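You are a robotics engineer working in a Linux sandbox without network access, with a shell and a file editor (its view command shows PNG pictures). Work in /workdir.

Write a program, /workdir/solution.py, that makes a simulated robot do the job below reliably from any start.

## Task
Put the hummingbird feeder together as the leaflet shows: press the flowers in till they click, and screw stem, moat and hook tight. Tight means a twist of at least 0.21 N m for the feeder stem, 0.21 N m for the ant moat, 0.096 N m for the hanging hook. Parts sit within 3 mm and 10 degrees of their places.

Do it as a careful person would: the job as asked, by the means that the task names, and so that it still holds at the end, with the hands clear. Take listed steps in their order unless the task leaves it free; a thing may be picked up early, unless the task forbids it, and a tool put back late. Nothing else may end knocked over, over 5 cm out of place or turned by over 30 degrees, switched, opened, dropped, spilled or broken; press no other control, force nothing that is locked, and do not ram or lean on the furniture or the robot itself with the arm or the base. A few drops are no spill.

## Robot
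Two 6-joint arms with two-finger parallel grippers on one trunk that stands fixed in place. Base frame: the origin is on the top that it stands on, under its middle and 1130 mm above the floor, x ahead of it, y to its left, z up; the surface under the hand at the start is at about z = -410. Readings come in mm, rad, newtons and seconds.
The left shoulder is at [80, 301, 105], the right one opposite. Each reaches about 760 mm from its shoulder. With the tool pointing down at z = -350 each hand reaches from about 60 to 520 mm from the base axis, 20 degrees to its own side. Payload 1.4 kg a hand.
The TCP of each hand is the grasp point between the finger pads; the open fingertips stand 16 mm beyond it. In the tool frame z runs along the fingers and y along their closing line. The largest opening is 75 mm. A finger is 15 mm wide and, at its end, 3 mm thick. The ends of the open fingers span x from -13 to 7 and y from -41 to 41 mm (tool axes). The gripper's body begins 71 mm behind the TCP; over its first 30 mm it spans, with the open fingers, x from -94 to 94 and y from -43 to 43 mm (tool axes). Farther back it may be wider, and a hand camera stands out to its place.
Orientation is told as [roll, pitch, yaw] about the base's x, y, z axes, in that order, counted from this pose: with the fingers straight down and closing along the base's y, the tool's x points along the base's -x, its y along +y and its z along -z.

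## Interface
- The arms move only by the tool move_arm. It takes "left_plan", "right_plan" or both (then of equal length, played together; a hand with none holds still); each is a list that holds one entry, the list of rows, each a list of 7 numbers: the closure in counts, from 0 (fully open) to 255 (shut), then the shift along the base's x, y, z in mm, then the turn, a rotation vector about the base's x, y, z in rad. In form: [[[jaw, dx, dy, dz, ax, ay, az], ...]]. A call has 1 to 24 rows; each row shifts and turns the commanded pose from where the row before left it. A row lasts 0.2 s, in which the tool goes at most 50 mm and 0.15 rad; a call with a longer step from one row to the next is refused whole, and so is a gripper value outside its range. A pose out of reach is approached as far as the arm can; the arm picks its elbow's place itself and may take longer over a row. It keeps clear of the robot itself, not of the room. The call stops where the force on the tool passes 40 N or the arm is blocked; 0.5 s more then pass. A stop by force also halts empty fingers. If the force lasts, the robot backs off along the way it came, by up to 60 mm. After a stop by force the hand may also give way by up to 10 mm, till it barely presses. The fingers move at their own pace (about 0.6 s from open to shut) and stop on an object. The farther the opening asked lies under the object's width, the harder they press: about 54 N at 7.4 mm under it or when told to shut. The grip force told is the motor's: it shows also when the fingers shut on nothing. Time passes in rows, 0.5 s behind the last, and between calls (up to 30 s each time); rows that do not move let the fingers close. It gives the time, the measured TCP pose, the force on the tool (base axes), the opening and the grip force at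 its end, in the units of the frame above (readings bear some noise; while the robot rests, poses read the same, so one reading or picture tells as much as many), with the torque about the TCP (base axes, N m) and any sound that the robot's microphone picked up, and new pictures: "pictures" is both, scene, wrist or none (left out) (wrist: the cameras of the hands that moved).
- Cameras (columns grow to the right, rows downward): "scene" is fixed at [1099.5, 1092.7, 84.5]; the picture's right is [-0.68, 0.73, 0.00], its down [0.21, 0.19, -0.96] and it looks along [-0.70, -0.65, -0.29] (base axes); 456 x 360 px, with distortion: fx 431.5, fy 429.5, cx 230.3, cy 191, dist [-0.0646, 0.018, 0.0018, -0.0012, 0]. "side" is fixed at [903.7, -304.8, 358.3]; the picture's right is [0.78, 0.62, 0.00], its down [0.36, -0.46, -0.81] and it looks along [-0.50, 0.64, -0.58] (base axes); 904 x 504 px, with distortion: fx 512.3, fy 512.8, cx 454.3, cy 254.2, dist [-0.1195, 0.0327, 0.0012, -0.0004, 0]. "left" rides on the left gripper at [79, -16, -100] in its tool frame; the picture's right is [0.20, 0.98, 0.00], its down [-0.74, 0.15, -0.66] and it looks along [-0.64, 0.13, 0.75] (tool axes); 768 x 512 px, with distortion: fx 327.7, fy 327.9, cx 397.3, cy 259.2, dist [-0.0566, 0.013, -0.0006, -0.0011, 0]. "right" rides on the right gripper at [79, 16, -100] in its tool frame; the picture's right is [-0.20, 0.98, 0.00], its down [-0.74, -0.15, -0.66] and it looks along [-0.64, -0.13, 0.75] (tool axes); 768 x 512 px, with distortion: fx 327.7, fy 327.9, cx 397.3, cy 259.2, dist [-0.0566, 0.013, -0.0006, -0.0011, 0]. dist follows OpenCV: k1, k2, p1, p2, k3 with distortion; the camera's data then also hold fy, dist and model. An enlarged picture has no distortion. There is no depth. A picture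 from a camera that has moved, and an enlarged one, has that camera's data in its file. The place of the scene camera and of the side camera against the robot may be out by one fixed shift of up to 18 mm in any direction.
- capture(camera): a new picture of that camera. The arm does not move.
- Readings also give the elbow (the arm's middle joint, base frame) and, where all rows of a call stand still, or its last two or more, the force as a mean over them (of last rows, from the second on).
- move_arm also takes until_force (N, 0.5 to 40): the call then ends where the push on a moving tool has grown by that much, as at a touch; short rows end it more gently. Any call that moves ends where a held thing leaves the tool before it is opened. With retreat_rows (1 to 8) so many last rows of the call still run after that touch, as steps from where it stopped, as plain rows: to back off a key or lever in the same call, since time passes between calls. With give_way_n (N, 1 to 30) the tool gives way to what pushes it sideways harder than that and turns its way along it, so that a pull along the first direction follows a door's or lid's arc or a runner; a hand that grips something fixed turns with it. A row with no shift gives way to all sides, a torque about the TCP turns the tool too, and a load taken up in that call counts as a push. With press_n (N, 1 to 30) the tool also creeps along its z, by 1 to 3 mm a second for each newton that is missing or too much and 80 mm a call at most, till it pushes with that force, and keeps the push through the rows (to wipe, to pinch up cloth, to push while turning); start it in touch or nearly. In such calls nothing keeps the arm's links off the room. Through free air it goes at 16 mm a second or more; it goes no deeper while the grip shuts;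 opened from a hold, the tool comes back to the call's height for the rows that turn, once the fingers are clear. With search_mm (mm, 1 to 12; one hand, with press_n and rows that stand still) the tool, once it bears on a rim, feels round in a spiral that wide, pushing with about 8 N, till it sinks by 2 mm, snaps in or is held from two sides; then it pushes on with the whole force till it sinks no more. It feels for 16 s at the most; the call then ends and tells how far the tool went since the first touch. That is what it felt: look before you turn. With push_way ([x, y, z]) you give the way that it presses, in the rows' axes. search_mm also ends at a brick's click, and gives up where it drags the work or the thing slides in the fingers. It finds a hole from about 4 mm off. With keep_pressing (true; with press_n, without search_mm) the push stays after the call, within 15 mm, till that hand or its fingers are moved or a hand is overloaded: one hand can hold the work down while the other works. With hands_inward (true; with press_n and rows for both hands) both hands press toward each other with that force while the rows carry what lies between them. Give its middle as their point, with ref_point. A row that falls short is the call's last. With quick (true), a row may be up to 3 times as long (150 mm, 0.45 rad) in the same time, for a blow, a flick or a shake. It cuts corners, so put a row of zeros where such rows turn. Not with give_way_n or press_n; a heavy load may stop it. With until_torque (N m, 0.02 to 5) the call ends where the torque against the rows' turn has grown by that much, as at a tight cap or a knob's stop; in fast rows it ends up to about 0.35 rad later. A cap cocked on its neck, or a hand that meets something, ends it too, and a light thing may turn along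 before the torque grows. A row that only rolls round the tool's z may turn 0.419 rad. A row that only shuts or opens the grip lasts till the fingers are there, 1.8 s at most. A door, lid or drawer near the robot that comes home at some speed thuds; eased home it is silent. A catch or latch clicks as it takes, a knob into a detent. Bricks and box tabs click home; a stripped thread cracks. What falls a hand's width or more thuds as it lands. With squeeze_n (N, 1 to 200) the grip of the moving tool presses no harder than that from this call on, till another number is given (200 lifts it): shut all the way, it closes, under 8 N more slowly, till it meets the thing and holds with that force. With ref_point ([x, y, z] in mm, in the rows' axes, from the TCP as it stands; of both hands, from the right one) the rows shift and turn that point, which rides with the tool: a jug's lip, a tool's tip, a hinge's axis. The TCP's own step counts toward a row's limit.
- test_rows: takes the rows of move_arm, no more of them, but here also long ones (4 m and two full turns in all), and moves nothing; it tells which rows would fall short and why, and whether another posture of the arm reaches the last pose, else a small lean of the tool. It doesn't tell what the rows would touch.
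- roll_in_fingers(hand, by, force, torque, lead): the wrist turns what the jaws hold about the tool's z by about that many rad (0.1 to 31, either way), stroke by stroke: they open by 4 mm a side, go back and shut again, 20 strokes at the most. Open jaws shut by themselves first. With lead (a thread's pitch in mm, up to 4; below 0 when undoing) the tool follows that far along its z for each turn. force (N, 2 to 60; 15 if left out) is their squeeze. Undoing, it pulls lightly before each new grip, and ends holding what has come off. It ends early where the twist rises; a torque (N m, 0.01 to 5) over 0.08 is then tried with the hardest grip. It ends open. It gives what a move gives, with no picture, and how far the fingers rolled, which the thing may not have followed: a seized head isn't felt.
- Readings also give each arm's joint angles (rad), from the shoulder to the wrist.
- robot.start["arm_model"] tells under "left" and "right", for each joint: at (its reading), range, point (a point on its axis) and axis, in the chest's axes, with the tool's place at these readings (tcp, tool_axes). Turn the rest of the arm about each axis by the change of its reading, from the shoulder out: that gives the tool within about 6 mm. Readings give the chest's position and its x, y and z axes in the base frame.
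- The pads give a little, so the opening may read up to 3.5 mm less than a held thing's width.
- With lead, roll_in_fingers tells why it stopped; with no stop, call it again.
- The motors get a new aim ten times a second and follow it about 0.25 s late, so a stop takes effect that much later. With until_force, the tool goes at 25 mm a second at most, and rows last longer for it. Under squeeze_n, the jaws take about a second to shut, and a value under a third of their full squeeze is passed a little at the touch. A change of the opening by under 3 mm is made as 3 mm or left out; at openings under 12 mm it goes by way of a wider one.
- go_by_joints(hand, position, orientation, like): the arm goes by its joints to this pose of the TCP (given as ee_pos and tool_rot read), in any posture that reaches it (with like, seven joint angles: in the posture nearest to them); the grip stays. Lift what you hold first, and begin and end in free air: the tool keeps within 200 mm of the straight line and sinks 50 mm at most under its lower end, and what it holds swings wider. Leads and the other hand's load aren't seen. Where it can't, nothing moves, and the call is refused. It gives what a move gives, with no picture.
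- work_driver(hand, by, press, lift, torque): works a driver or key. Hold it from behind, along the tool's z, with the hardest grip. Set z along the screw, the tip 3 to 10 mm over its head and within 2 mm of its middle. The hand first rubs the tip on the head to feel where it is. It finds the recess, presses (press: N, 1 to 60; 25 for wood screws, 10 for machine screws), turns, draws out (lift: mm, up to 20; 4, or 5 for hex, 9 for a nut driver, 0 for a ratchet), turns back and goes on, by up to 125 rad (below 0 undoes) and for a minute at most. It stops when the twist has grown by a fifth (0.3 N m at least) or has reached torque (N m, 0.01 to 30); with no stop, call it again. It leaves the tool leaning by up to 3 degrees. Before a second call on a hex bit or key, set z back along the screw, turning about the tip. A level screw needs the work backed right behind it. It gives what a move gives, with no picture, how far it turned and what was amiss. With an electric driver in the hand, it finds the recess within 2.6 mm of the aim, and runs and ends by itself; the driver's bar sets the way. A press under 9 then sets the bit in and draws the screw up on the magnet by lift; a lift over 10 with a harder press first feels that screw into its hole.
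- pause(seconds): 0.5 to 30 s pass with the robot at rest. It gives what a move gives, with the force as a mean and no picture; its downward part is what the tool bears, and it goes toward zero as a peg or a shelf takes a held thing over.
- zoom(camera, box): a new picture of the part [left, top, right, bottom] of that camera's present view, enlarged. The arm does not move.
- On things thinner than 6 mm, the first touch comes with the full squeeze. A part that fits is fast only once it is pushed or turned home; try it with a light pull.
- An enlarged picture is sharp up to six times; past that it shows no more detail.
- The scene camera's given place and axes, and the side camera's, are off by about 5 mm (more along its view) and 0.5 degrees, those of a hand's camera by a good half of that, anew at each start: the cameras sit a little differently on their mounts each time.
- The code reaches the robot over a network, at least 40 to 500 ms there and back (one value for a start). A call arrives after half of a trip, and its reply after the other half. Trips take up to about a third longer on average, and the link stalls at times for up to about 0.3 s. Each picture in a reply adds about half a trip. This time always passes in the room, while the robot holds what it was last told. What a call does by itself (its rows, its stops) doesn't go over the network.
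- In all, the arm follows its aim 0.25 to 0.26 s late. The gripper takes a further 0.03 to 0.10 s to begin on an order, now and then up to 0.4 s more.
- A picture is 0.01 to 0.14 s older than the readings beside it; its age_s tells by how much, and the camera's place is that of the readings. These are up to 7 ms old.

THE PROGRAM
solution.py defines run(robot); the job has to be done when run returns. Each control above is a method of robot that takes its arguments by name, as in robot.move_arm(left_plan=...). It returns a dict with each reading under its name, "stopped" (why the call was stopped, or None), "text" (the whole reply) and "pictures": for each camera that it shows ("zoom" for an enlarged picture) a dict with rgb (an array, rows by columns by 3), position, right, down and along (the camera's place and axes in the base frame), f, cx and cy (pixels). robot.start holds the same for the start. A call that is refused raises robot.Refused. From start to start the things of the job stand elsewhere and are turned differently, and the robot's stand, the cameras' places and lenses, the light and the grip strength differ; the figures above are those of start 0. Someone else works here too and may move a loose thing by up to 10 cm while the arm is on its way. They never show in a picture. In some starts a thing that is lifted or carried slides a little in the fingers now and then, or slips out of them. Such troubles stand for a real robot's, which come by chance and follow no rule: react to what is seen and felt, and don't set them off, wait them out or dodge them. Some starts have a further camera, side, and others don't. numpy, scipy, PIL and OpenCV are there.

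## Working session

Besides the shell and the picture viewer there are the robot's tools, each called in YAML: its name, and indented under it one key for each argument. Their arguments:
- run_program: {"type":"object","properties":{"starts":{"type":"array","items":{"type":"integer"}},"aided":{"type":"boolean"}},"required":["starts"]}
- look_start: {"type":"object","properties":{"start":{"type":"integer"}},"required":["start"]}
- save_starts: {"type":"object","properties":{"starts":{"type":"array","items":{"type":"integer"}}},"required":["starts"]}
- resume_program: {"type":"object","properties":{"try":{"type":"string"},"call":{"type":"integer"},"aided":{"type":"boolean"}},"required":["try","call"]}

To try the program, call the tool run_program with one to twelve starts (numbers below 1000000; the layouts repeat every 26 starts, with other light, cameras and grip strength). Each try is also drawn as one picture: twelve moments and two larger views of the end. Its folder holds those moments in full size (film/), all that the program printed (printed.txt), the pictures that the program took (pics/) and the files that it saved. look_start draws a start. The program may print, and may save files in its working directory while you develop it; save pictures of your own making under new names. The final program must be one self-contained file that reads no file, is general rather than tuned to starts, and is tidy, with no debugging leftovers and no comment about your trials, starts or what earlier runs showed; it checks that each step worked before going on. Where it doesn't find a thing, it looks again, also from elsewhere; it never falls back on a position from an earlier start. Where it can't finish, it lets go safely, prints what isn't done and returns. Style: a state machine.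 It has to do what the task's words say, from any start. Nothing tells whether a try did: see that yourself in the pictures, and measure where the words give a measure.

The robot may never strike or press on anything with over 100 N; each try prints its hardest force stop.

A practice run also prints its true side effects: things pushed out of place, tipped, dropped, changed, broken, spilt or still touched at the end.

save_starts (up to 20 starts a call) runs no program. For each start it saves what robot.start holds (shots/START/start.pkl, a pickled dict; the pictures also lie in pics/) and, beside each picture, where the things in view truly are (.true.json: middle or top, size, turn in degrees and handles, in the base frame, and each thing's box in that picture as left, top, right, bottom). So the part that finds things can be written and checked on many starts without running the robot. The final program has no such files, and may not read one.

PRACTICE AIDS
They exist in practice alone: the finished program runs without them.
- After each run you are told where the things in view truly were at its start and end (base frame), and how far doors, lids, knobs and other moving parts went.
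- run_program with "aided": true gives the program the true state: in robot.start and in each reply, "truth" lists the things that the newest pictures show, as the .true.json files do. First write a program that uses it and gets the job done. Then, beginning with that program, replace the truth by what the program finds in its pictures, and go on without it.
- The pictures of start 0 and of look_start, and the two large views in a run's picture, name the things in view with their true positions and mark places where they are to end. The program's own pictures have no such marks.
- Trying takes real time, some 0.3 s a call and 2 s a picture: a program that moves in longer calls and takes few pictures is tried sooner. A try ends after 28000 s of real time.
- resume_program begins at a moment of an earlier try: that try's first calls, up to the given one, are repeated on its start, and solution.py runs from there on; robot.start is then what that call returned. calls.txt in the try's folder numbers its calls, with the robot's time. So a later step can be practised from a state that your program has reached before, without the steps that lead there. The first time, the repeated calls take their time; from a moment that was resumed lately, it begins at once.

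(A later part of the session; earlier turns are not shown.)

```bash
cd /workdir/dev; wc -l p*.py; cat p90_job.py
```

```text
   118 p10_geom.py
   187 p20_parts.py
     9 p25_steps.py
   306 p30_vision.py
   124 p35_tumbled.py
   157 p40_arm.py
   204 p50_hand.py
    97 p60_survey.py
   194 p70_plan.py
   166 p80_bench.py
   564 p90_job.py
    10 pics.py
    12 prof.py
  2148 total

# ---------------------------------------------------------------- the job

State = enum.Enum("State", "SURVEY CHOOSE MAKE_ROOM SEEK APPROACH GRASP SET_DOWN CARRY INSERT "
                           "PRESS RELEASE SCREW TIGHTEN CHECK RECOVER FINISH GIVE_UP END")

SETBACKS = 14                              # how many a step may meet with
TIME_LIMIT = 6000.0                        # seconds for the whole job
ROOM = 115                                 # how far the feeder must stand before the robot's shelf
STROKE = 1.7                               # how far the hand rolls to either side, in rad
# Where to try next (mm along and across the heading) when a part does not go in.
PROBES = [(0, 0), (-1.2, 0), (0, 0), (1.2, 0), (0, -1.3), (0, 1.3), (-2.4, -0.6), (2.4, 0.6)]
RIM = (0, 5)                               # so far aside, a small part is sure not to go in
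# A lost part of these kinds is likely to have tumbled: it is sought standing only every so often.
DOUBT = {"flower": 4, "hook": 4, "stem": 2, "moat": 2}


class Job:
    """The state machine. Each state is a method that returns the next state."""

    def __init__(self, robot):
        self.robot = robot
        self.hand = Hand(robot)
        self.bench = None
        self.steps = list(STEPS)
        self.ports = list(PORTS)
        self.part = None                   # the part that the step is about
        self.seat = None                   # how it sits in the fingers, while it is carried
        self.grip = None
        self.grasp_at = None
        self.attitude = None               # its axes as it is to go in
        self.turned = None                 # how far it has been screwed, once it is on its stud
        self.idle_twists = []
        self.seated = False
        self.setbacks = 0
        self.complaint = "the time is up"

    def run(self):
        park_right_arm(self.robot)
        state = State.SURVEY
        while state is not State.END:
            note("==", state.name, self.part and self.part.kind)
            try:
                state = getattr(self, state.name.lower())()
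            except (Setback, self.robot.Refused) as setback:
                note("SETBACK", setback)
                self.complaint = str(setback)
                self.setbacks += 1
                state = State.END if state in (State.FINISH, State.GIVE_UP) else State.RECOVER
            spent = self.setbacks > SETBACKS or self.hand.clock > TIME_LIMIT
            if spent and state is not State.END:
                state = State.GIVE_UP
        if self.steps:
            print(f"Not done: {', '.join(step.kind for step in self.steps)} ({self.complaint}).")
        else:
            print("The feeder is put together.")

    # ------------------------------------------------ helpers

    @property
    def step(self):
        return self.steps[0]

    @property
    def holding(self):
        return self.hand.closure > 250 and -4 < self.hand.opening - self.grip.width < 3 \
            and self.hand.opening > 1.2

    @property
    def well_held(self):
        """Whether the part sits straight enough in the fingers to be fitted."""
        kind = self.part.kind
        return angle_between(self.seat.axis, -UP) < (0.65 if kind in ("flower", "shade") else 0.4) \
            and (kind == "flower" or self.grip is GRIPS[kind])

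    def place(self, height):
        """Where the part's foot belongs when it is at a height over the dish's."""
        feeder = self.bench.feeder
        if self.step.kind != "flower":
            return feeder[0].pose(UP * height)
        cover = next(part for part in feeder if part.kind == "cover")
        return cover.pose(self.ports[0]) + UP * (height - self.step.entry)

    def tool_at(self, height, probe=(0, 0)):
        """The tool's pose that has the part upright at a height over its place, or beside that."""
        tool = Pose(self.place(height), self.attitude) @ self.seat.inverse
        return tool.shifted(turn(UP * heading_of(tool)) @ [*probe, 0])

    def lower(self, probe, first, last):
        """Lowers the part step by step till it bears; returns the height that it has come to."""
        for height in np.linspace(first, last, int(first - last) // 4 + 2):
            self.hand.move(self.tool_at(height, probe), 2)
            self.part.pose = self.hand.pose @ self.seat
            reached = self.part.pose.p[2] - self.place(0)[2]
            note("  lower", probe, height, self.part.pose.p - self.place(0), truth(self.part), self.hand.sounds)
            if reached > height + 2.3:
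                break
        self.feel_held()
        return reached

    def learn_depth(self, reached):
        """Learns how deep the part sits in the fingers from the height at which it bears."""
        hand, part, error = self.hand, self.part, self.step.entry - reached
        hand.relax()
        if abs(error) < (9.5 if part.small else 6):
            sight = part.middle - hand.pose(hand.build.mount.p)
            self.seat = hand.pose.inverse @ (hand.pose @ self.seat).slid(sight, error)

    def travel(self, pose):
        """Takes the hand, with what it carries, to a pose in free air."""
        hand = self.hand
        if hand.off(pose.shifted(UP * (hand.pose.p[2] - pose.p[2]))) > 12:
            load = self.seat and Part(self.part.kind, self.seat)
            room = Room(hand, self.bench.obstacles, hand.opening, load)
            hand.go(room.route(pose.shifted(UP * 9), self.bench.floor))
        hand.come_down(pose)

    def views_from(self, outlooks):
        """Views from those outlooks that can be reached, which are varied after a setback."""
        hand, views = self.hand, []
        swing = self.setbacks % 5 * (-1) ** self.setbacks
        hand.set_opening(75)
        for bearing, distance, z, yaw, tilt in outlooks:
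            pose = outlook_pose(hand, (bearing + 2 * swing, distance, z, yaw + 6 * swing, tilt))
            path = Room(hand, self.bench.things, hand.opening).route(pose, self.bench.floor)
            if path:
                hand.go(path + path[-1:] * 4)
                views.append(hand.look())
        return views

    def see_held(self, view):
        """Learns how the part sits in the fingers.

        A picture hardly tells its depth in them, so that is kept unless a wide part has slid. Nor
        does it tell how the shiny hook leans.
        """
        self.feel_held()
        part, tool, best = self.part, self.hand.pose, None
        spin = 0.1 if part.kind in ("flower", "cover") else 0.01
        lean = 0.012 if self.grip is GRIPS["hook"] else 0.15
        for slack, shift, tilt in ((3, [1.5, 1.5, 0.05], 0.012),
                                   (12, [8, 8, 0.5 if part.small else 8], lean)):
            if best is None or best.share < 0.7:
                part.pose = tool @ self.seat
                result = fit(view, [part], self.bench.things, slack, shift, tilt, spin)
                note("   held", slack, result.share, (tool @ self.seat).step_to(result.pose)[:3], np.degrees((tool @ self.seat).step_to(result.pose)[3:5]), truth(part), result.pose.p - UP * TABLE_Z)
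                if best is None or result.share > best.share + 0.12:
                    best = result
        if best.good:
            self.seat = tool.inverse @ best.pose
        part.pose = tool @ self.seat
        return best.good

    def see_fitted(self):
        """Whether the part is seen at its place on the feeder."""
        hand, bench, part = self.hand, self.bench, self.part
        for rise in (0, 30):
            hand.lift(rise)
            view = hand.look()
            bench.see_feeder(view)
            trial = copy.copy(part)
            result = measure(view, trial, but(bench.things, part), 0, 0.05, 0.03)
            note("check", result.share, trial.pose.p - part.pose.p, np.degrees(trial.pose.axis[:2]), spot(view, [part], 3)[1], truth(part), truth(bench.feeder[0]))
            if result.good:
                if part.kind in ("ring", "flower"):
                    foot = trial.pose.p if part.kind == "ring" else part.pose.p
                    part.pose = Pose(foot, trial.pose.levelled().R)
                return True
        return spot(view, [part], 3)[1] > 0.1

    def feel_held(self):
        if not self.holding:
            raise Setback(f"the {self.part.kind} has slipped out of the fingers")

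    def roll(self, first, last, stride, lead=0.0):
        """The postures that roll the upright hand about the part from one heading to another."""
        headings = np.linspace(first, last, int(abs(last - first) / stride) + 2)
        return self.hand.through(self.hand.goal, [
            grasp_pose(self.part, heading, 0).shifted(UP * lead * (heading - first) / 2 / np.pi)
            for heading in headings])

    def stroke_ends(self):
        """The heading of the hand now, and at the start and at the end of a stroke."""
        outward = self.hand.bearing(self.part.pose.p)
        start = STROKE
        if self.part.kind == "hook":
            start -= (outward + STROKE - self.part.pose.spin) % np.pi
        return (outward + wrap(heading_of(self.hand.pose) - outward), outward + start,
                outward - STROKE + 0.06)

    def count_stroke(self, start):
        """Notes how far the part has turned since a heading, and where the feeder has slid to."""
        hand, part, angle = self.hand, self.part, start - self.stroke_ends()[0]
        self.turned += angle
        self.bench.shift_feeder(hand.pose(PAD_END) - part.pose.p)
        foot = part.pose.p - UP * PITCH * angle / 2 / np.pi
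        part.pose = Pose(foot, turn(UP * heading_of(hand.pose)))

    def let_go(self):
        self.hand.relax()
        self.hand.set_opening(self.grip.opening if self.grip else 75)
        self.seat = None

    def get_clear(self):
        if self.bench:
            self.hand.lift(min(60, self.bench.top + 80 - self.hand.pose.p[2]))

    # ------------------------------------------------ states

    def survey(self):
        self.bench = Bench(*survey(self.hand))
        note("bench", [(p.kind, truth(p)) for p in self.bench.things], [p.kind for p in self.bench.unseen])
        return State.CHOOSE

    def choose(self):
        """Picks the part for the next step; one that has gone missing is sought first."""
        if not self.steps:
            return State.FINISH
        if self.bench.stud.pose.p[0] < SHELF[0] + ROOM and self.setbacks < SETBACKS / 2:
            return State.MAKE_ROOM
        parts, missing = ([part for part in group if part.kind == self.step.kind]
                          for group in (self.bench.loose, self.bench.unseen))
        if not parts or (missing and self.setbacks % 3 == 1):
            return State.SEEK
        self.part = min(parts, key=lambda part: (
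            part.tries, not self.bench.lies_on_feeder(part), not part.upright, part.pose.p[0]))
        self.part.tries += 1
        self.grip = grip_for(self.part)
        return State.APPROACH

    def make_room(self):
        """Takes the feeder by the stud on its top and moves it out from under the robot's shelf."""
        hand, bench, stud = self.hand, self.bench, self.bench.stud
        self.grip = grip_for(stud)
        hand.set_opening(self.grip.opening)
        pose = best_posture(hand, Room(hand, bench.obstacles, self.grip.opening),
                            grasp_choices(hand, stud), (0, 40))
        if pose is None:
            raise Setback("the hand cannot get at the feeder")
        self.travel(pose.shifted(UP * 25))
        seen = bench.see_feeder(hand.look())
        if not seen or np.linalg.norm(bench.stud.pose.p - stud.pose.p) > 10:
            raise Setback("the feeder is not where it was")
        pose, way = pose.shifted(bench.stud.pose.p - stud.pose.p), bench.way_out()
        hand.settle(pose, 1.0)
        hand.set_opening(0)
        note("stud", hand.opening, way, truth(bench.feeder[0]))
        if not self.holding:
            raise Setback("the fingers missed the feeder")
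        for shift, stride in ((UP * 8, 3), (way + UP * 8, 5), (way - UP * 2, 2)):
            hand.move(pose.shifted(shift), stride)
            note("  shifted", hand.pose.p - pose.p, truth(bench.feeder[0]))
        bench.shift_feeder(hand.pose.p - pose.p)
        self.let_go()
        hand.lift(45)
        if not bench.see_feeder(hand.look()) or bench.stud.pose.p[0] < SHELF[0] + ROOM:
            raise Setback("the feeder has not come along")
        return State.CHOOSE

    def seek(self):
        """Looks all over the table, and from close by where the part was last or seems to be."""
        hand, bench = self.hand, self.bench
        part = [part for part in bench.unseen if part.kind == self.step.kind][-1]
        overview = self.views_from(OVERVIEW)
        if (self.setbacks + 1) % DOUBT.get(part.kind, 1) == 0 and bench.seek(overview, part.kind):
            return State.CHOOSE
        for _ in range(3):
            place = part.pose.p
            views = self.views_from(outlooks_round(hand, place, max(-270, bench.top + 45)))
            if not part.small and bench.seek(views, part.kind):
                return State.CHOOSE
            centre = stray_colour(views + overview, part, bench.things, bench.top + 20)
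            if centre is None:
                break
            if np.linalg.norm((centre - place)[:2]) < 70:
                if bench.seek_fallen(views, part, centre):
                    return State.CHOOSE
                break
            part.pose = standing(part.kind, centre).pose
        raise Setback(f"the {part.kind} is not in sight")

    def approach(self):
        """Brings the open hand over the part, looking at it from high up and then from close by."""
        hand, bench, part = self.hand, self.bench, self.part
        hand.set_opening(self.grip.opening)
        rise, pose = 80, None
        for _ in range(6):
            if rise == 80 or pose is None:
                room = Room(hand, but(bench.obstacles, part), self.grip.opening)
                pose = best_posture(hand, room, grasp_choices(hand, part))
                if pose is None:
                    raise Setback(f"the hand cannot get at the {part.kind}")
            self.travel(pose.shifted(UP * min(rise, 130 * -pose.axis[2] - 25)))
            before, view = part.pose, hand.look()
            if part not in bench.see_loose(view, before.p):
                bench.lose(part)
                raise Setback(f"the {part.kind} is not where it was")
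            by_wire = self.grip is GRIPS["hook"]
            if by_wire:
                find_spin(hand.look_closer(view, part.middle, 40), part)
            shift = part.pose.p - before.p
            note("look", rise, shift, np.degrees(part.pose.spin), "yaw", np.degrees(wrap(heading_of(pose) - hand.bearing(pose.p))), "tilt", np.degrees(np.arcsin(-pose.R[2, 0])), truth(part))
            askew = by_wire and abs(wrap(heading_of(pose) - part.pose.spin, np.pi)) > 0.65
            if np.linalg.norm(shift) > (25 if rise == 80 else 6) or (askew and rise < 80):
                rise = 80
            elif rise == 80:
                rise, pose = 25, None
            else:
                self.grasp_at = pose.shifted(shift)
                return State.GRASP
        raise Setback(f"the {part.kind} does not keep its place")

    def grasp(self):
        """Takes the part, lifts it and sees how it sits in the fingers."""
        hand, part = self.hand, self.part
        hand.settle(self.grasp_at.shifted(UP * 11), 1.2)
        hand.move(self.grasp_at, 4)
        note("at grasp", hand.pose.step_to(self.grasp_at)[:3], truth(part))
        if hand.pose.p[2] - self.grasp_at.p[2] > 7:
            raise Setback(f"something keeps the fingers from the {part.kind}")
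        hand.shut()
        note("closed", hand.opening, truth(part))
        if not self.holding:
            self.bench.lose(part)
            raise Setback(f"the fingers missed the {part.kind}")
        if part.kind == "cover":
            part.show_ports()
        if self.grip is GRIPS["hook"]:
            part.pose = Pose(part.pose.p, turn(UP * heading_of(hand.pose)))
        seat, hold = hand.pose.inverse @ part.pose, UP * self.grip.z
        if not part.upright:                   # the jaws have squared it, and they centre it
            seat = seat.turned(turn_onto(seat.axis, unit(seat.axis * [1, 0, 1])), seat(hold))
        self.seat = seat.shifted((self.grasp_at.inverse(part.pose(hold)) - seat(hold)) * [0, 1, 0])
        self.bench.loose.remove(part)
        self.hand.lift(45)
        seen = self.see_held(hand.look())
        return State.CARRY if self.well_held and (seen or not part.small) else State.SET_DOWN

    def set_down(self):
        """Puts a badly held part down within easy reach, as upright as may be, to take it anew."""
        hand, bench, part = self.hand, self.bench, self.part
        room = Room(hand, bench.obstacles, self.grip.opening)
        held = Part(part.kind, self.seat)
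        pose = best_posture(hand, room, rest_choices(hand, held, bench.obstacles))
        if pose is None:
            raise Setback(f"there is no room to set the {part.kind} down")
        self.travel(pose.shifted(UP * 15))
        self.feel_held()
        for depth in (-1, 2, 5):
            hand.move(pose.shifted(-UP * depth), 2)
            note("  set", depth, (hand.pose @ self.seat).p - UP * TABLE_Z, np.degrees(angle_between((hand.pose @ self.seat).axis, UP)), "tilt", np.degrees(np.arcsin(-pose.R[2, 0])), truth(part))
            if hand.pose.p[2] > pose.p[2] - depth + 1.5:
                break
        part.pose = hand.pose @ self.seat
        self.let_go()
        if angle_between(part.pose.axis, UP) < part.tipping:
            part.pose = Pose([*part.pose.p[:2], TABLE_Z], part.pose.levelled().R)
            bench.loose.append(part)
        else:
            bench.lose(part)
        self.setbacks += 1
        self.complaint = f"the {part.kind} cannot be held straight"
        hand.lift(60)
        note("  left", truth(part))
        return State.CHOOSE

    def carry(self):
        """Brings the part over its place and finds the feeder there."""
        hand, bench, step = self.hand, self.bench, self.step
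        near = [part for part in bench.things if step.kind != "flower" or part.kind != "cover"]
        room = Room(hand, near, self.grip.width + 8)
        for aside in ((0, 0, 0), (0, 0, 0), (30, 90, 20), (30, -90, 20)):
            place = self.place(step.home)
            pose = best_posture(hand, room, place_choices(hand, self.seat, Pose(place)))
            if pose is None:
                raise Setback(f"the hand cannot bring the {step.kind} to its place")
            self.travel(pose.shifted(UP * (bench.top + 22 - place[2]) + aside))
            view = hand.look()
            self.see_held(view)
            seen = bench.see_feeder(view, [self.part])
            if seen and np.linalg.norm(self.place(step.home) - place) < 15:
                self.attitude = self.part.pose.levelled().R
                return State.INSERT
        raise Setback("the feeder is not where it was")

    def insert(self):
        """Lowers the part till it bears, and tries again close by if it did not go in.

        A small part goes in by only a little, so it is first set on the rim for comparison.
        """
        hand, bench, step, part = self.hand, self.bench, self.step, self.part
        hand.sounds = ""
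        if part.small:
            hand.come_down(self.tool_at(step.entry + 9, RIM))
            self.learn_depth(self.lower(RIM, step.entry + 2, step.entry - 13))
        for probe in PROBES:
            hand.come_down(self.tool_at(step.entry + 9))
            view, before = hand.look(), self.place(0)
            self.see_held(view)
            bench.see_feeder(view, [part])
            if np.linalg.norm(self.place(0) - before) > 10:
                raise Setback("the feeder is not where it was")
            if part.small:
                view = hand.look_closer(view, self.place(step.entry + 4), 20)
                bench.see_feeder(view, [part], close=True)
            hand.settle(self.tool_at(step.entry + 2, probe), 0.6)
            reached = self.lower(probe, step.entry - 2.5, step.rest - 4)
            if -5 < reached - step.rest < min(6, 0.5 * (step.entry - step.rest)):
                return State.PRESS if step.kind == "flower" else State.RELEASE
            hand.relax()
            if not part.small:
                self.learn_depth(reached)
        raise Setback(f"the {part.kind} does not go in")

    def press(self):
        """Presses a flower in till it clicks."""
        hand = self.hand
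        hand.relax()
        joints = hand.joints
        for force in range(10, 70, 5):
            if "snap" in hand.sounds or not hand.follow([joints] * 3, press=force):
                break
            note("  press", force, hand.push, (hand.pose @ self.seat).p - self.place(0), truth(self.part), hand.sounds)
        hand.follow([joints] * 2)
        if "snap" not in hand.sounds:
            raise Setback("the flower does not click")
        return State.RELEASE

    def release(self):
        """Leaves the part on the feeder."""
        part = self.part
        part.pose = Pose(self.place(self.step.rest), part.pose.levelled().R)
        self.let_go()
        self.bench.feeder.append(part)
        self.hand.lift(45)
        if not self.step.twist:
            return State.CHECK
        self.turned, self.seated, self.idle_twists = 0.0, False, []
        return State.SCREW

    def screw(self):
        """Takes a new grip on the part and turns it by one stroke, or till it meets its seat."""
        hand, part = self.hand, self.part
        to_go = 2 * np.pi * (self.step.rest - self.step.home) / PITCH - self.turned
        if to_go < -6 * np.pi:
            raise Setback(f"the {part.kind} does not come to its seat")
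        now, start, end = self.stroke_ends()
        pose = grasp_pose(part, start, 0)
        if hand.pose.p[2] > pose.p[2] + 15:
            self.travel(pose.shifted(UP * 40))
        else:
            hand.go(self.roll(now, start, 0.135))
            hand.come_down(pose)
        view, before = hand.look(), part.pose.p
        if not self.bench.see_feeder(view) or np.linalg.norm(part.pose.p - before) > 10:
            raise Setback("the feeder is not where it was")
        self.bench.see_feeder(hand.look_closer(view, part.pose(UP * self.grip.z), 30), close=True)
        pose = grasp_pose(part, start, 0)
        hand.settle(pose, 1.0)
        hand.set_opening(0)
        note("regrip", hand.opening, hand.pose.step_to(pose)[:3], truth(part))
        if not self.holding:
            raise Setback(f"the fingers missed the {part.kind}")
        if self.seated:
            return State.TIGHTEN
        path = self.roll(start, end, 0.075 if to_go > 2.2 * np.pi else 0.05, PITCH)
        if not path:
            raise Setback("the hand cannot roll that far")
        hand.follow(path[:1] * 2, press=16, until_force=5)
        hand.follow(path[:1] * 2, press=16)
        for first in range(0, len(path), 24):
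            if not self.seated:
                self.seated = not hand.follow(path[first:first + 24], press=16, until_torque=0.1)
                self.idle_twists += [] if self.seated else [hand.twist]
                note("  stroke", self.seated, hand.twist, (hand.pose(PAD_END) - part.pose(UP * self.grip.z)), np.degrees(hand.pose.axis[:2]), truth(part), truth(self.bench.feeder[0]), hand.sounds)
        hand.relax()
        self.count_stroke(start)
        if self.seated:
            return State.TIGHTEN
        self.let_go()
        return State.SCREW

    def tighten(self):
        """Bears down, so that the dish does not turn along, and twists till it is tight."""
        hand, step = self.hand, self.step
        idle = np.clip(np.median(self.idle_twists or [0.05]), 0.02, 0.15)
        now, _, end = self.stroke_ends()
        path, twists = self.roll(now, min(now, max(end - 0.1, now - 0.9)), 0.025), []
        if not path:
            raise Setback("the hand cannot roll that far")
        hand.follow(path[:1] * 2, press=16)
        press = 28.0
        for joints in path:
            hand.follow([joints] * 2, press=press)
            press = np.clip(press + 0.3 * (31 - hand.push), 20, 50)
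            twists.append(hand.twist - idle)
            note("  tighten", twists[-1], (hand.joints - hand.aim)[5] * 1000, truth(self.part), truth(self.bench.feeder[0]), hand.sounds, press, hand.push)
            twist = np.median(twists[-5:]) if len(twists) >= 5 else 0.0
            if twist > step.twist + 0.07 or (len(twists) >= 9 and twist < 0.04):
                break
        hand.follow([hand.joints] * 2, press=0.75 * press)
        hand.follow([hand.goal] * 2)
        self.count_stroke(now)
        self.let_go()
        if "crack" in hand.sounds:
            self.complaint = f"the thread of the {step.kind} has cracked"
            return State.GIVE_UP
        if twist <= step.twist + 0.07:
            self.seated = len(twists) < 9 or twist >= 0.04
            return State.SCREW
        note("tight after", self.turned / 2 / np.pi, "idle", idle)
        self.hand.lift(45)
        return State.CHECK

    def check(self):
        """Sees whether the part is at its place, and ticks the step off."""
        step, part = self.step, self.part
        part.pose = Pose(self.place(step.home), part.pose.R)
        if not self.see_fitted() and not step.twist:
            self.bench.lose(part)
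            raise Setback(f"the {part.kind} is not on the feeder")
        if part.kind == "flower":
            self.ports.pop(0)
        self.steps.pop(0)
        self.part, self.turned, self.setbacks = None, None, 0
        return State.CHOOSE

    def recover(self):
        """Gets clear after a setback and takes the step up again."""
        self.hand.relax()
        empty = self.hand.opening < 1.2
        if self.bench is None:
            return State.SURVEY
        if self.seat and self.holding:
            self.get_clear()
            return State.CARRY if self.well_held and self.setbacks % 3 else State.SET_DOWN
        if self.seat:
            note("LOST", truth(self.part), self.hand.pose.p - UP * TABLE_Z)
            self.part.pose = self.hand.pose @ self.seat
            self.bench.lose(self.part)
        self.let_go()
        self.get_clear()
        if self.turned is not None and (
                empty or self.turned == 0 and (self.setbacks % 4 == 3 or not self.see_fitted())):
            self.bench.lose(self.part)
            self.turned = None
        return State.CHOOSE if self.turned is None else State.SCREW

    def finish(self):
        self.travel(outlook_pose(self.hand, OVERVIEW[0]))
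        return State.END

    def give_up(self):
        """Sets down what the hand holds and gets clear."""
        if self.seat and self.holding:
            with contextlib.suppress(Setback):
                self.set_down()
        self.let_go()
        self.get_clear()
        return State.END


def run(robot):
    Job(robot).run()
```

```bash
cd /workdir/dev; cat p80_bench.py p70_plan.py
```

```text
# ---------------------------------------------------------------- what stands where

HOLDER_LIFT = 5.0                          # how high the flowers stand in their holder
NUDGE = 115.0                              # how far someone may have moved a thing


def standing(kind, place):
    return Part(kind, Pose([*place[:2], TABLE_Z + (HOLDER_LIFT if kind == "flower" else 0)]))


class Bench:
    """The feeder so far, the loose parts whose places are known, and those yet to be found."""

    def __init__(self, views, landmarks):
        self.feeder = [part for part in landmarks if part.kind == "dish"]
        self.loose = but(landmarks, *self.feeder)
        self.holder = []
        found = [part.kind for part in landmarks]
        self.unseen = [standing(step.kind, TABLE.mean(0))
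                       for step in STEPS if step.kind not in found]
        if not self.feeder:
            raise Setback("the dish is not in sight")
        for kind in dict.fromkeys(part.kind for part in self.unseen):
            self.seek(views, kind)

    @property
    def things(self):
        return self.feeder + self.loose

    @property
    def obstacles(self):
        return self.things + self.holder

    @property
    def top(self):
        """The height of the feeder as it is so far."""
        return max(part.pose.p[2] + part.height for part in self.feeder)

    @property
    def floor(self):
        """The height above which no loose part is met, wherever it may have been moved."""
        parts = self.loose + self.unseen + self.feeder[:1]
        return TABLE_Z + 14 + max(part.height for part in parts)

    @property
    def stud(self):
        return Part("stud", Pose([*self.feeder[0].pose.p[:2], self.top - 10]))

    def way_out(self):
        """The shift that takes the feeder to a roomy place well before the robot's shelf."""
        here, others = self.feeder[0].pose.p, self.loose + self.holder
        points = np.vstack([part.pose(surface(part.kind)) for part in others] + [UP])

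        def merit(shift):
            room = np.linalg.norm((points - here - shift)[:, :2], axis=1).min()
            return min(room, 125) - 0.05 * np.linalg.norm(shift)

        shifts = itertools.product(np.array([320, 340, 360]) - here[0], range(-80, 81, 20), [0])
        return max(map(np.array, shifts), key=merit)

    def lies_on_feeder(self, part):
        return np.linalg.norm((part.middle - self.feeder[0].middle)[:2]) < 90

    def found(self, part, view):
        if part.upright:
            part.pose = part.pose.levelled(part.middle)
            if part.kind in MARKS:
                find_spin(view, part)
            if part.kind == "flower" and abs(part.pose.p[2] - TABLE_Z - HOLDER_LIFT) < 2:
                self.holder = [standing("socket", part.pose.p)] + [
                    old for old in self.holder if np.linalg.norm(old.pose.p - part.pose.p) > 20]
        if part in self.unseen:
            self.unseen.remove(part)
            self.loose.append(part)

    def lose(self, part):
        self.feeder, self.loose = but(self.feeder, part), but(self.loose, part)
        self.unseen.append(standing(part.kind, part.middle))

    def seek(self, views, kind):
        """Seeks the unseen parts of a kind, standing upright anywhere; tells if any is found."""
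        alike = [part for part in self.unseen if part.kind == kind]
        view = search(views, alike[0], self.things)
        if view:
            self.found(alike[0], view)
            for view in [view, *views]:
                self.seek_near(view, [p for p in alike if p in self.unseen], alike[0].pose.p)
        return view is not None

    def seek_fallen(self, views, part, centre):
        """Seeks a part in any pose about a centre; tells whether it is found."""
        if not find_attitude(views, part, self.things, centre):
            return False
        if part.upright and any(np.linalg.norm((socket.middle - part.middle)[:2]) < 9
                                for socket in self.holder):
            part.pose = standing(part.kind, part.middle).pose
        self.found(part, max(views, key=lambda view: view.frames(centre, -20)))
        return True

    def seek_near(self, view, parts, place=None):
        """Seeks parts round a place, or else round their own; returns those that it finds."""
        seen = []
        for part in parts:
            known = but(self.things, *but(parts, *seen))
            trial = copy.copy(part) if place is None else standing(part.kind, place)
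            if measure(view.without(known), trial, known, NUDGE).good:
                part.pose = trial.pose
                self.found(part, view)
                seen.append(part)
            elif place is not None:
                break
        return seen

    def see_loose(self, view, place):
        """Measures the loose parts round a place anew; returns those that are seen."""
        near = [part for part in self.loose if np.linalg.norm(part.pose.p - place) < 170
                and view.frames(part.middle, 0)]
        upright = [part for part in near if part.upright]
        seen = [part for part in upright if measure(view, part, but(self.things, part), 8).good]
        for part in seen:
            self.found(part, view)
        seen += self.seek_near(view, but(upright, *seen))
        seen += [part for part in but(near, *upright)
                 if see_tumbled(view, part, but(self.things, part))]
        return seen + self.seek_near(view, [p for p in self.unseen if p.kind == "flower"], place)

    def see_feeder(self, view, held=(), close=False):
        """Measures the feeder anew and tells whether it is seen.

        The ring and the shade have some play. So the ring counts only where too little else is in
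        sight, and so does the shade once the moat is on.
        """
        first = self.feeder[0].pose
        seats = [first.inverse @ part.pose for part in self.feeder]
        playing = ["ring"] + ["shade" for part in self.feeder if part.kind == "moat"]
        core = [part for part in self.feeder if part.kind not in playing]
        cover = [part for part in core if part.kind == "cover"]
        for radius in (0,) if close else (0, 20, NUDGE):
            start = first
            if radius:
                start = first.shifted(spot(view.without(held), self.feeder, radius)[0])
                self.put_feeder(start, seats)
                if cover:
                    trial = copy.copy(cover[0])
                    find_spin(view, trial)
                    start = start.turned(trial.pose.R @ cover[0].pose.R.T)
            for parts, sink in ((core, 0.05), (self.feeder, 2.0))[:1 if close else 2]:
                self.put_feeder(start, seats)
                result = fit(view, parts, [*but(self.things, *parts), *held], 1.5 if close else 5,
                             np.array([3, 3, sink]), 0.002, 0.002 if close or not cover else 0.06)
                note("   feeder", radius, close, len(parts), result.share, round(result.length), first.step_to(result.pose)[:3], np.degrees(first.step_to(result.pose)[5]), truth(core[0]))
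                if result.good and result.length > (15 if close else 80):
                    pose = result.pose.levelled(result.pose(UP * 50))
                    self.put_feeder(pose.shifted(UP * (first.p[2] - pose.p[2])), seats)
                    return True
            self.put_feeder(first, seats)
        return False

    def shift_feeder(self, shift):
        for part in self.feeder:
            part.pose = part.pose.shifted(shift * [1, 1, 0])

    def put_feeder(self, pose, seats):
        for part, seat in zip(self.feeder, seats):
            part.pose = pose @ seat

# ---------------------------------------------------------------- planning

# How a part is held: distance of the hold from its axis, height of the fingertips on it, width
# there, opening on the way, and the tilt of the hand that suits it best.
Grip = namedtuple("Grip", "offset z width opening tilt")
GRIPS = {
    "ring": Grip(88.2, 1.0, 4, 16, 0.0), "guard": Grip(0, 5.5, 26, 42, 0.0),
    "cover": Grip(0, 12.5, 28, 44, 0.0), "flower": Grip(0, 13.0, 24, 33, 0.3),
    "stem": Grip(0, 68.0, 22, 40, 0.0), "shade": Grip(0, 26.5, 26, 42, 0.0),
    "moat": Grip(0, 11.0, 48, 64, 0.0), "hook": Grip(0, 42.0, 3.6, 44, 0.2),
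    "stud": Grip(0, 2.0, 5.8, 24, 0.0),
}
# The same for a part that has tumbled; z is the point of its axis that the fingers close on.
HOLDS = {kind: grip._replace(z=grip.z + 4) for kind, grip in GRIPS.items()} | {
    "stem": Grip(0, 52.0, 10, 32, 0.0), "hook": Grip(0, 6.5, 20, 38, 0.0)}
CAMERA_ARM = np.array(list(itertools.product((-15, 98), (-32, 6), (-128, -88))))
SHELF = (170, -45)                         # front and underside of the top that the robot stands on
WRIST = circle(33, 0, 8).repeat(2, 0) + np.tile([(-44, 0, -100), (-44, 0, -170)], (8, 1))


def planes(points):
    return np.unique(ConvexHull(points).equations.round(3), axis=0)


class Room:
    """Tells how far the hand, with what it holds, stays from some parts and from the table."""

    def __init__(self, hand, parts, opening, load=None):
        self.hand = hand
        self.clouds = [(part, part.pose(surface(part.kind))) for part in parts]
        self.pieces = [*hand_pieces(opening), CAMERA_ARM, WRIST]
        if load is not None:
            rim = circle(load.radius, 0, 12) * 1.04
            self.pieces.append(load.pose(np.vstack([rim, rim + UP * load.height])))
        self.planes = [planes(piece) for piece in self.pieces]

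    def gaps(self, joints):
        """The gap between each piece of the hand and the parts, in mm; last, that of the wrist."""
        tool = self.hand.build.tool(joints)
        near = [cloud for part, cloud in self.clouds
                if np.linalg.norm(part.middle - tool([0, 0, -60])) < part.size + 210]
        points = np.vstack([*near, [[0, 0, 1e4]]])
        local = tool.inverse(points)
        gaps = [np.max(local @ faces[:, :3].T + faces[:, 3], 1).min() for faces in self.planes]
        _, centres, axes = self.hand.chain.frames(joints)
        forearm = (centres[2] + 2 * centres[3]) / 3
        motors = np.array([centres[3], centres[4] + 25 * axes[4], forearm])
        return np.r_[gaps, np.linalg.norm(points[:, None] - motors, axis=2).min() - 58]

    def cramp(self, joints):
        """A price for a posture in which the hand works close to things; inf if it hits them."""
        tool = self.hand.build.tool(joints)
        gaps = self.gaps(joints)
        fingers, rest = gaps[1:3].min(), np.delete(gaps, [1, 2]).min()
        corners = tool(np.vstack([HOUSING, CAMERA_ARM]))
        if tool(np.vstack(self.pieces[1:5]))[:, 2].min() < TABLE_Z:
            return np.inf
        rest = min(rest, corners[:, 2].min() - TABLE_Z)
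        if fingers < -2 or rest < 5 or self.headroom(joints) < 12:
            return np.inf
        leaflet = np.min(corners[:, 0] + 0.8 * (corners[:, 2] - TABLE_Z)) - 240
        stretch = max(0, 0.75 - joints[2])
        return (1 / np.clip(fingers, 1.5, 6) + 3 * max(0, 1.5 - fingers) + 4 / min(rest, 30)
                + max(0, -leaflet) / 15 + 4 * stretch ** 2)

    def headroom(self, joints):
        """The gap between the hand, the elbow or the wrist and the top that the robot stands on."""
        x, _, z = self.hand.build.tool(joints)(np.vstack([HOUSING, CAMERA_ARM, WRIST])).T
        motors = np.maximum(0, self.hand.chain.frames(joints)[1][2:4] - [SHELF[0], 0, 0])
        return min(np.maximum(x - SHELF[0], SHELF[1] - z).min(),
                   np.min(np.hypot(motors[:, 0], motors[:, 2]) - [52, 48]))

    def free(self, path, floor):
        corners = np.vstack(self.pieces)
        return all(self.hand.build.tool(joints)(corners)[:, 2].min() > floor
                   and self.gaps(joints).min() > 14 for joints in path)

    def route(self, pose, floor):
        """Postures that take the hand to a pose, over floor and whatever is in the way."""
        hand = self.hand
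        start, goal = hand.pose, hand.posture(pose)
        if goal is None:
            return []
        low, high = sorted([start.p[2], pose.p[2]])
        for level in [*np.arange(high, 0, 15), *np.arange(high - 15, low, -15)]:
            up = hand.line(hand.joints, start.shifted(UP * max(0, level - start.p[2])), 22)
            down = hand.line(goal, pose.shifted(UP * max(0, level - pose.p[2])), 18)
            if up and down:
                across = hand.sweep(up[-1], down[-1])
                path = up + up[-1:] + across + down[::-1] + [goal]
                if self.free(across, floor) and min(map(self.headroom, path)) > 6:
                    return path
        return []


def best_posture(hand, room, choices, rises=(0, 25, 70)):
    """Of some (price, tool pose) choices, the cheapest that can be reached from above."""
    best = (np.inf, None)
    for price, pose in sorted(choices, key=lambda choice: choice[0]):
        if price + 0.3 >= best[0]:
            break
        joints, worst = hand.guess(pose), 0.0
        for rise in rises:
            joints = hand.build.solve(pose.shifted(UP * rise), joints, margin=0.12)
            worst = np.inf if joints is None else max(worst, room.cramp(joints))
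            if price + worst >= best[0]:
                break
        else:
            best = (price + worst, pose)
    return best[1]


def grip_for(part):
    return (GRIPS if part.upright else HOLDS)[part.kind]


def grasp_pose(part, heading, tilt, side=1):
    """The tool's pose on a part; the jaws close across the heading."""
    grip, corner = grip_for(part), 3 * abs(np.sin(tilt))
    R = turn(UP * heading) @ turn([0, -tilt, 0]) @ DOWNWARD
    point = part.pose(UP * grip.z + side * grip.offset * R[:, 1] @ part.pose.R * [1, 1, 0])
    if part.upright:
        point[2] += corner
    else:
        point += 5 * R[:, 2]
        point[2] = max(point[2], max(part.lowest, TABLE_Z) + 1 + corner)
    return Pose(point - R @ PAD_END, R)


def grasp_choices(hand, part):
    """(price, tool pose) for the ways in which a part can be taken."""
    spin, axis = part.pose.spin, part.pose.axis
    headings = {"ring": spin + np.radians(np.arange(0, 360, 60)),
                "flower": spin + np.radians(np.arange(18, 360, 36)),
                "hook": spin + np.radians(np.add.outer([0, 180], [-30, -15, 0, 15, 30]).ravel())}
    outward = hand.bearing(part.pose.p)
    headings = headings.get(part.kind, outward + np.radians(np.arange(-105, 106, 15)))
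    if abs(axis[2]) < 0.96 and part.kind != "ring":
        about = np.add.outer([0, np.pi], np.arange(-3, 4) * 0.22).ravel()
        headings = np.arctan2(axis[1], axis[0]) + about
    for heading in headings[np.abs(wrap(headings - outward)) < 2.0]:
        for tilt in np.radians(np.arange(-15 if part.upright else -40, 61, 5)):
            for side in (1, -1) if part.kind == "ring" else (1,):
                pose = grasp_pose(part, heading, tilt, side)
                if part.upright:
                    askew = abs(np.sin(heading - spin)) if part.kind == "hook" else 0
                    price = 1.5 * abs(tilt - GRIPS[part.kind].tilt) + askew
                else:
                    askew = abs(pose.R[:, 1] @ axis)
                    price = 2 * angle_between(pose.axis, -axis) + 2 * askew + 6 * askew ** 2
                yield price + 0.15 * abs(wrap(heading - outward)), pose


def place_choices(hand, seat, place):
    """(price, tool pose) for putting a held part at a place, turned any way about its axis."""
    tool = Pose(place.p, turn_onto(UP, place.axis)) @ seat.inverse
    for yaw in np.radians(np.arange(-105, 106, 15)):
        yield 0.15 * abs(yaw), tool.turned(
            turn(place.axis * (hand.bearing(place.p) + yaw - heading_of(tool))), place.p)


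def free_spots(hand, radius, others):
    """(price, place) for the roomiest places on the table within easy reach."""
    points = np.vstack([part.pose(surface(part.kind)) for part in others])[:, :2]
    spots = []
    for bearing, distance in itertools.product(np.radians(range(-50, 51, 10)), range(320, 441, 40)):
        place = hand.chain.points[0] * [1, 1, 0] + turn(UP * bearing) @ [distance, 0, TABLE_Z]
        nearest = np.linalg.norm(points - place[:2], axis=1).min()
        free = min(nearest, place[0] - TABLE[0, 0]) - radius
        spots += [(40 / min(free, 100) + max(0, 390 - place[0]) / 30, place)] if free > 25 else []
    return sorted(spots, key=lambda entry: entry[0])[:12]


def rest_choices(hand, held, others):
    """(price, tool pose) for setting a held part, given in tool axes, down on a free spot.

    What cannot be stood up is laid down with its top toward the arm, for a better grasp.
    """
    for crowding, place in free_spots(hand, held.radius, others):
        for price, pose in place_choices(hand, held.pose, Pose(place)):
            back = rotvec(turn_onto(pose.axis, -UP))
            leans = np.linalg.norm(back) - np.array([0, 0.3, 0.6, 0.75, 0.9])
            laid = [lean for lean in leans if lean > held.tipping + 0.25]
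            stood = [] if laid and held.kind == "flower" else np.linspace(0, 0.7 * held.tipping, 4)
            for lean in [*stood, *laid]:
                leaning = pose.turned(turn(unit(back) * lean), place)
                part = Part(held.kind, leaning @ held.pose)
                x, y, _ = part.pose.axis @ turn(UP * hand.bearing(place))
                awkward = 3 * lean / held.tipping
                if lean in laid:
                    astray = abs(np.arctan2(abs(y), x) - 2.2)
                    awkward = 5 + lean + 8 * max(0, lean - 1.5) + 2 * astray
                yield price + crowding + awkward, leaning.shifted(UP * (TABLE_Z - part.lowest))
```

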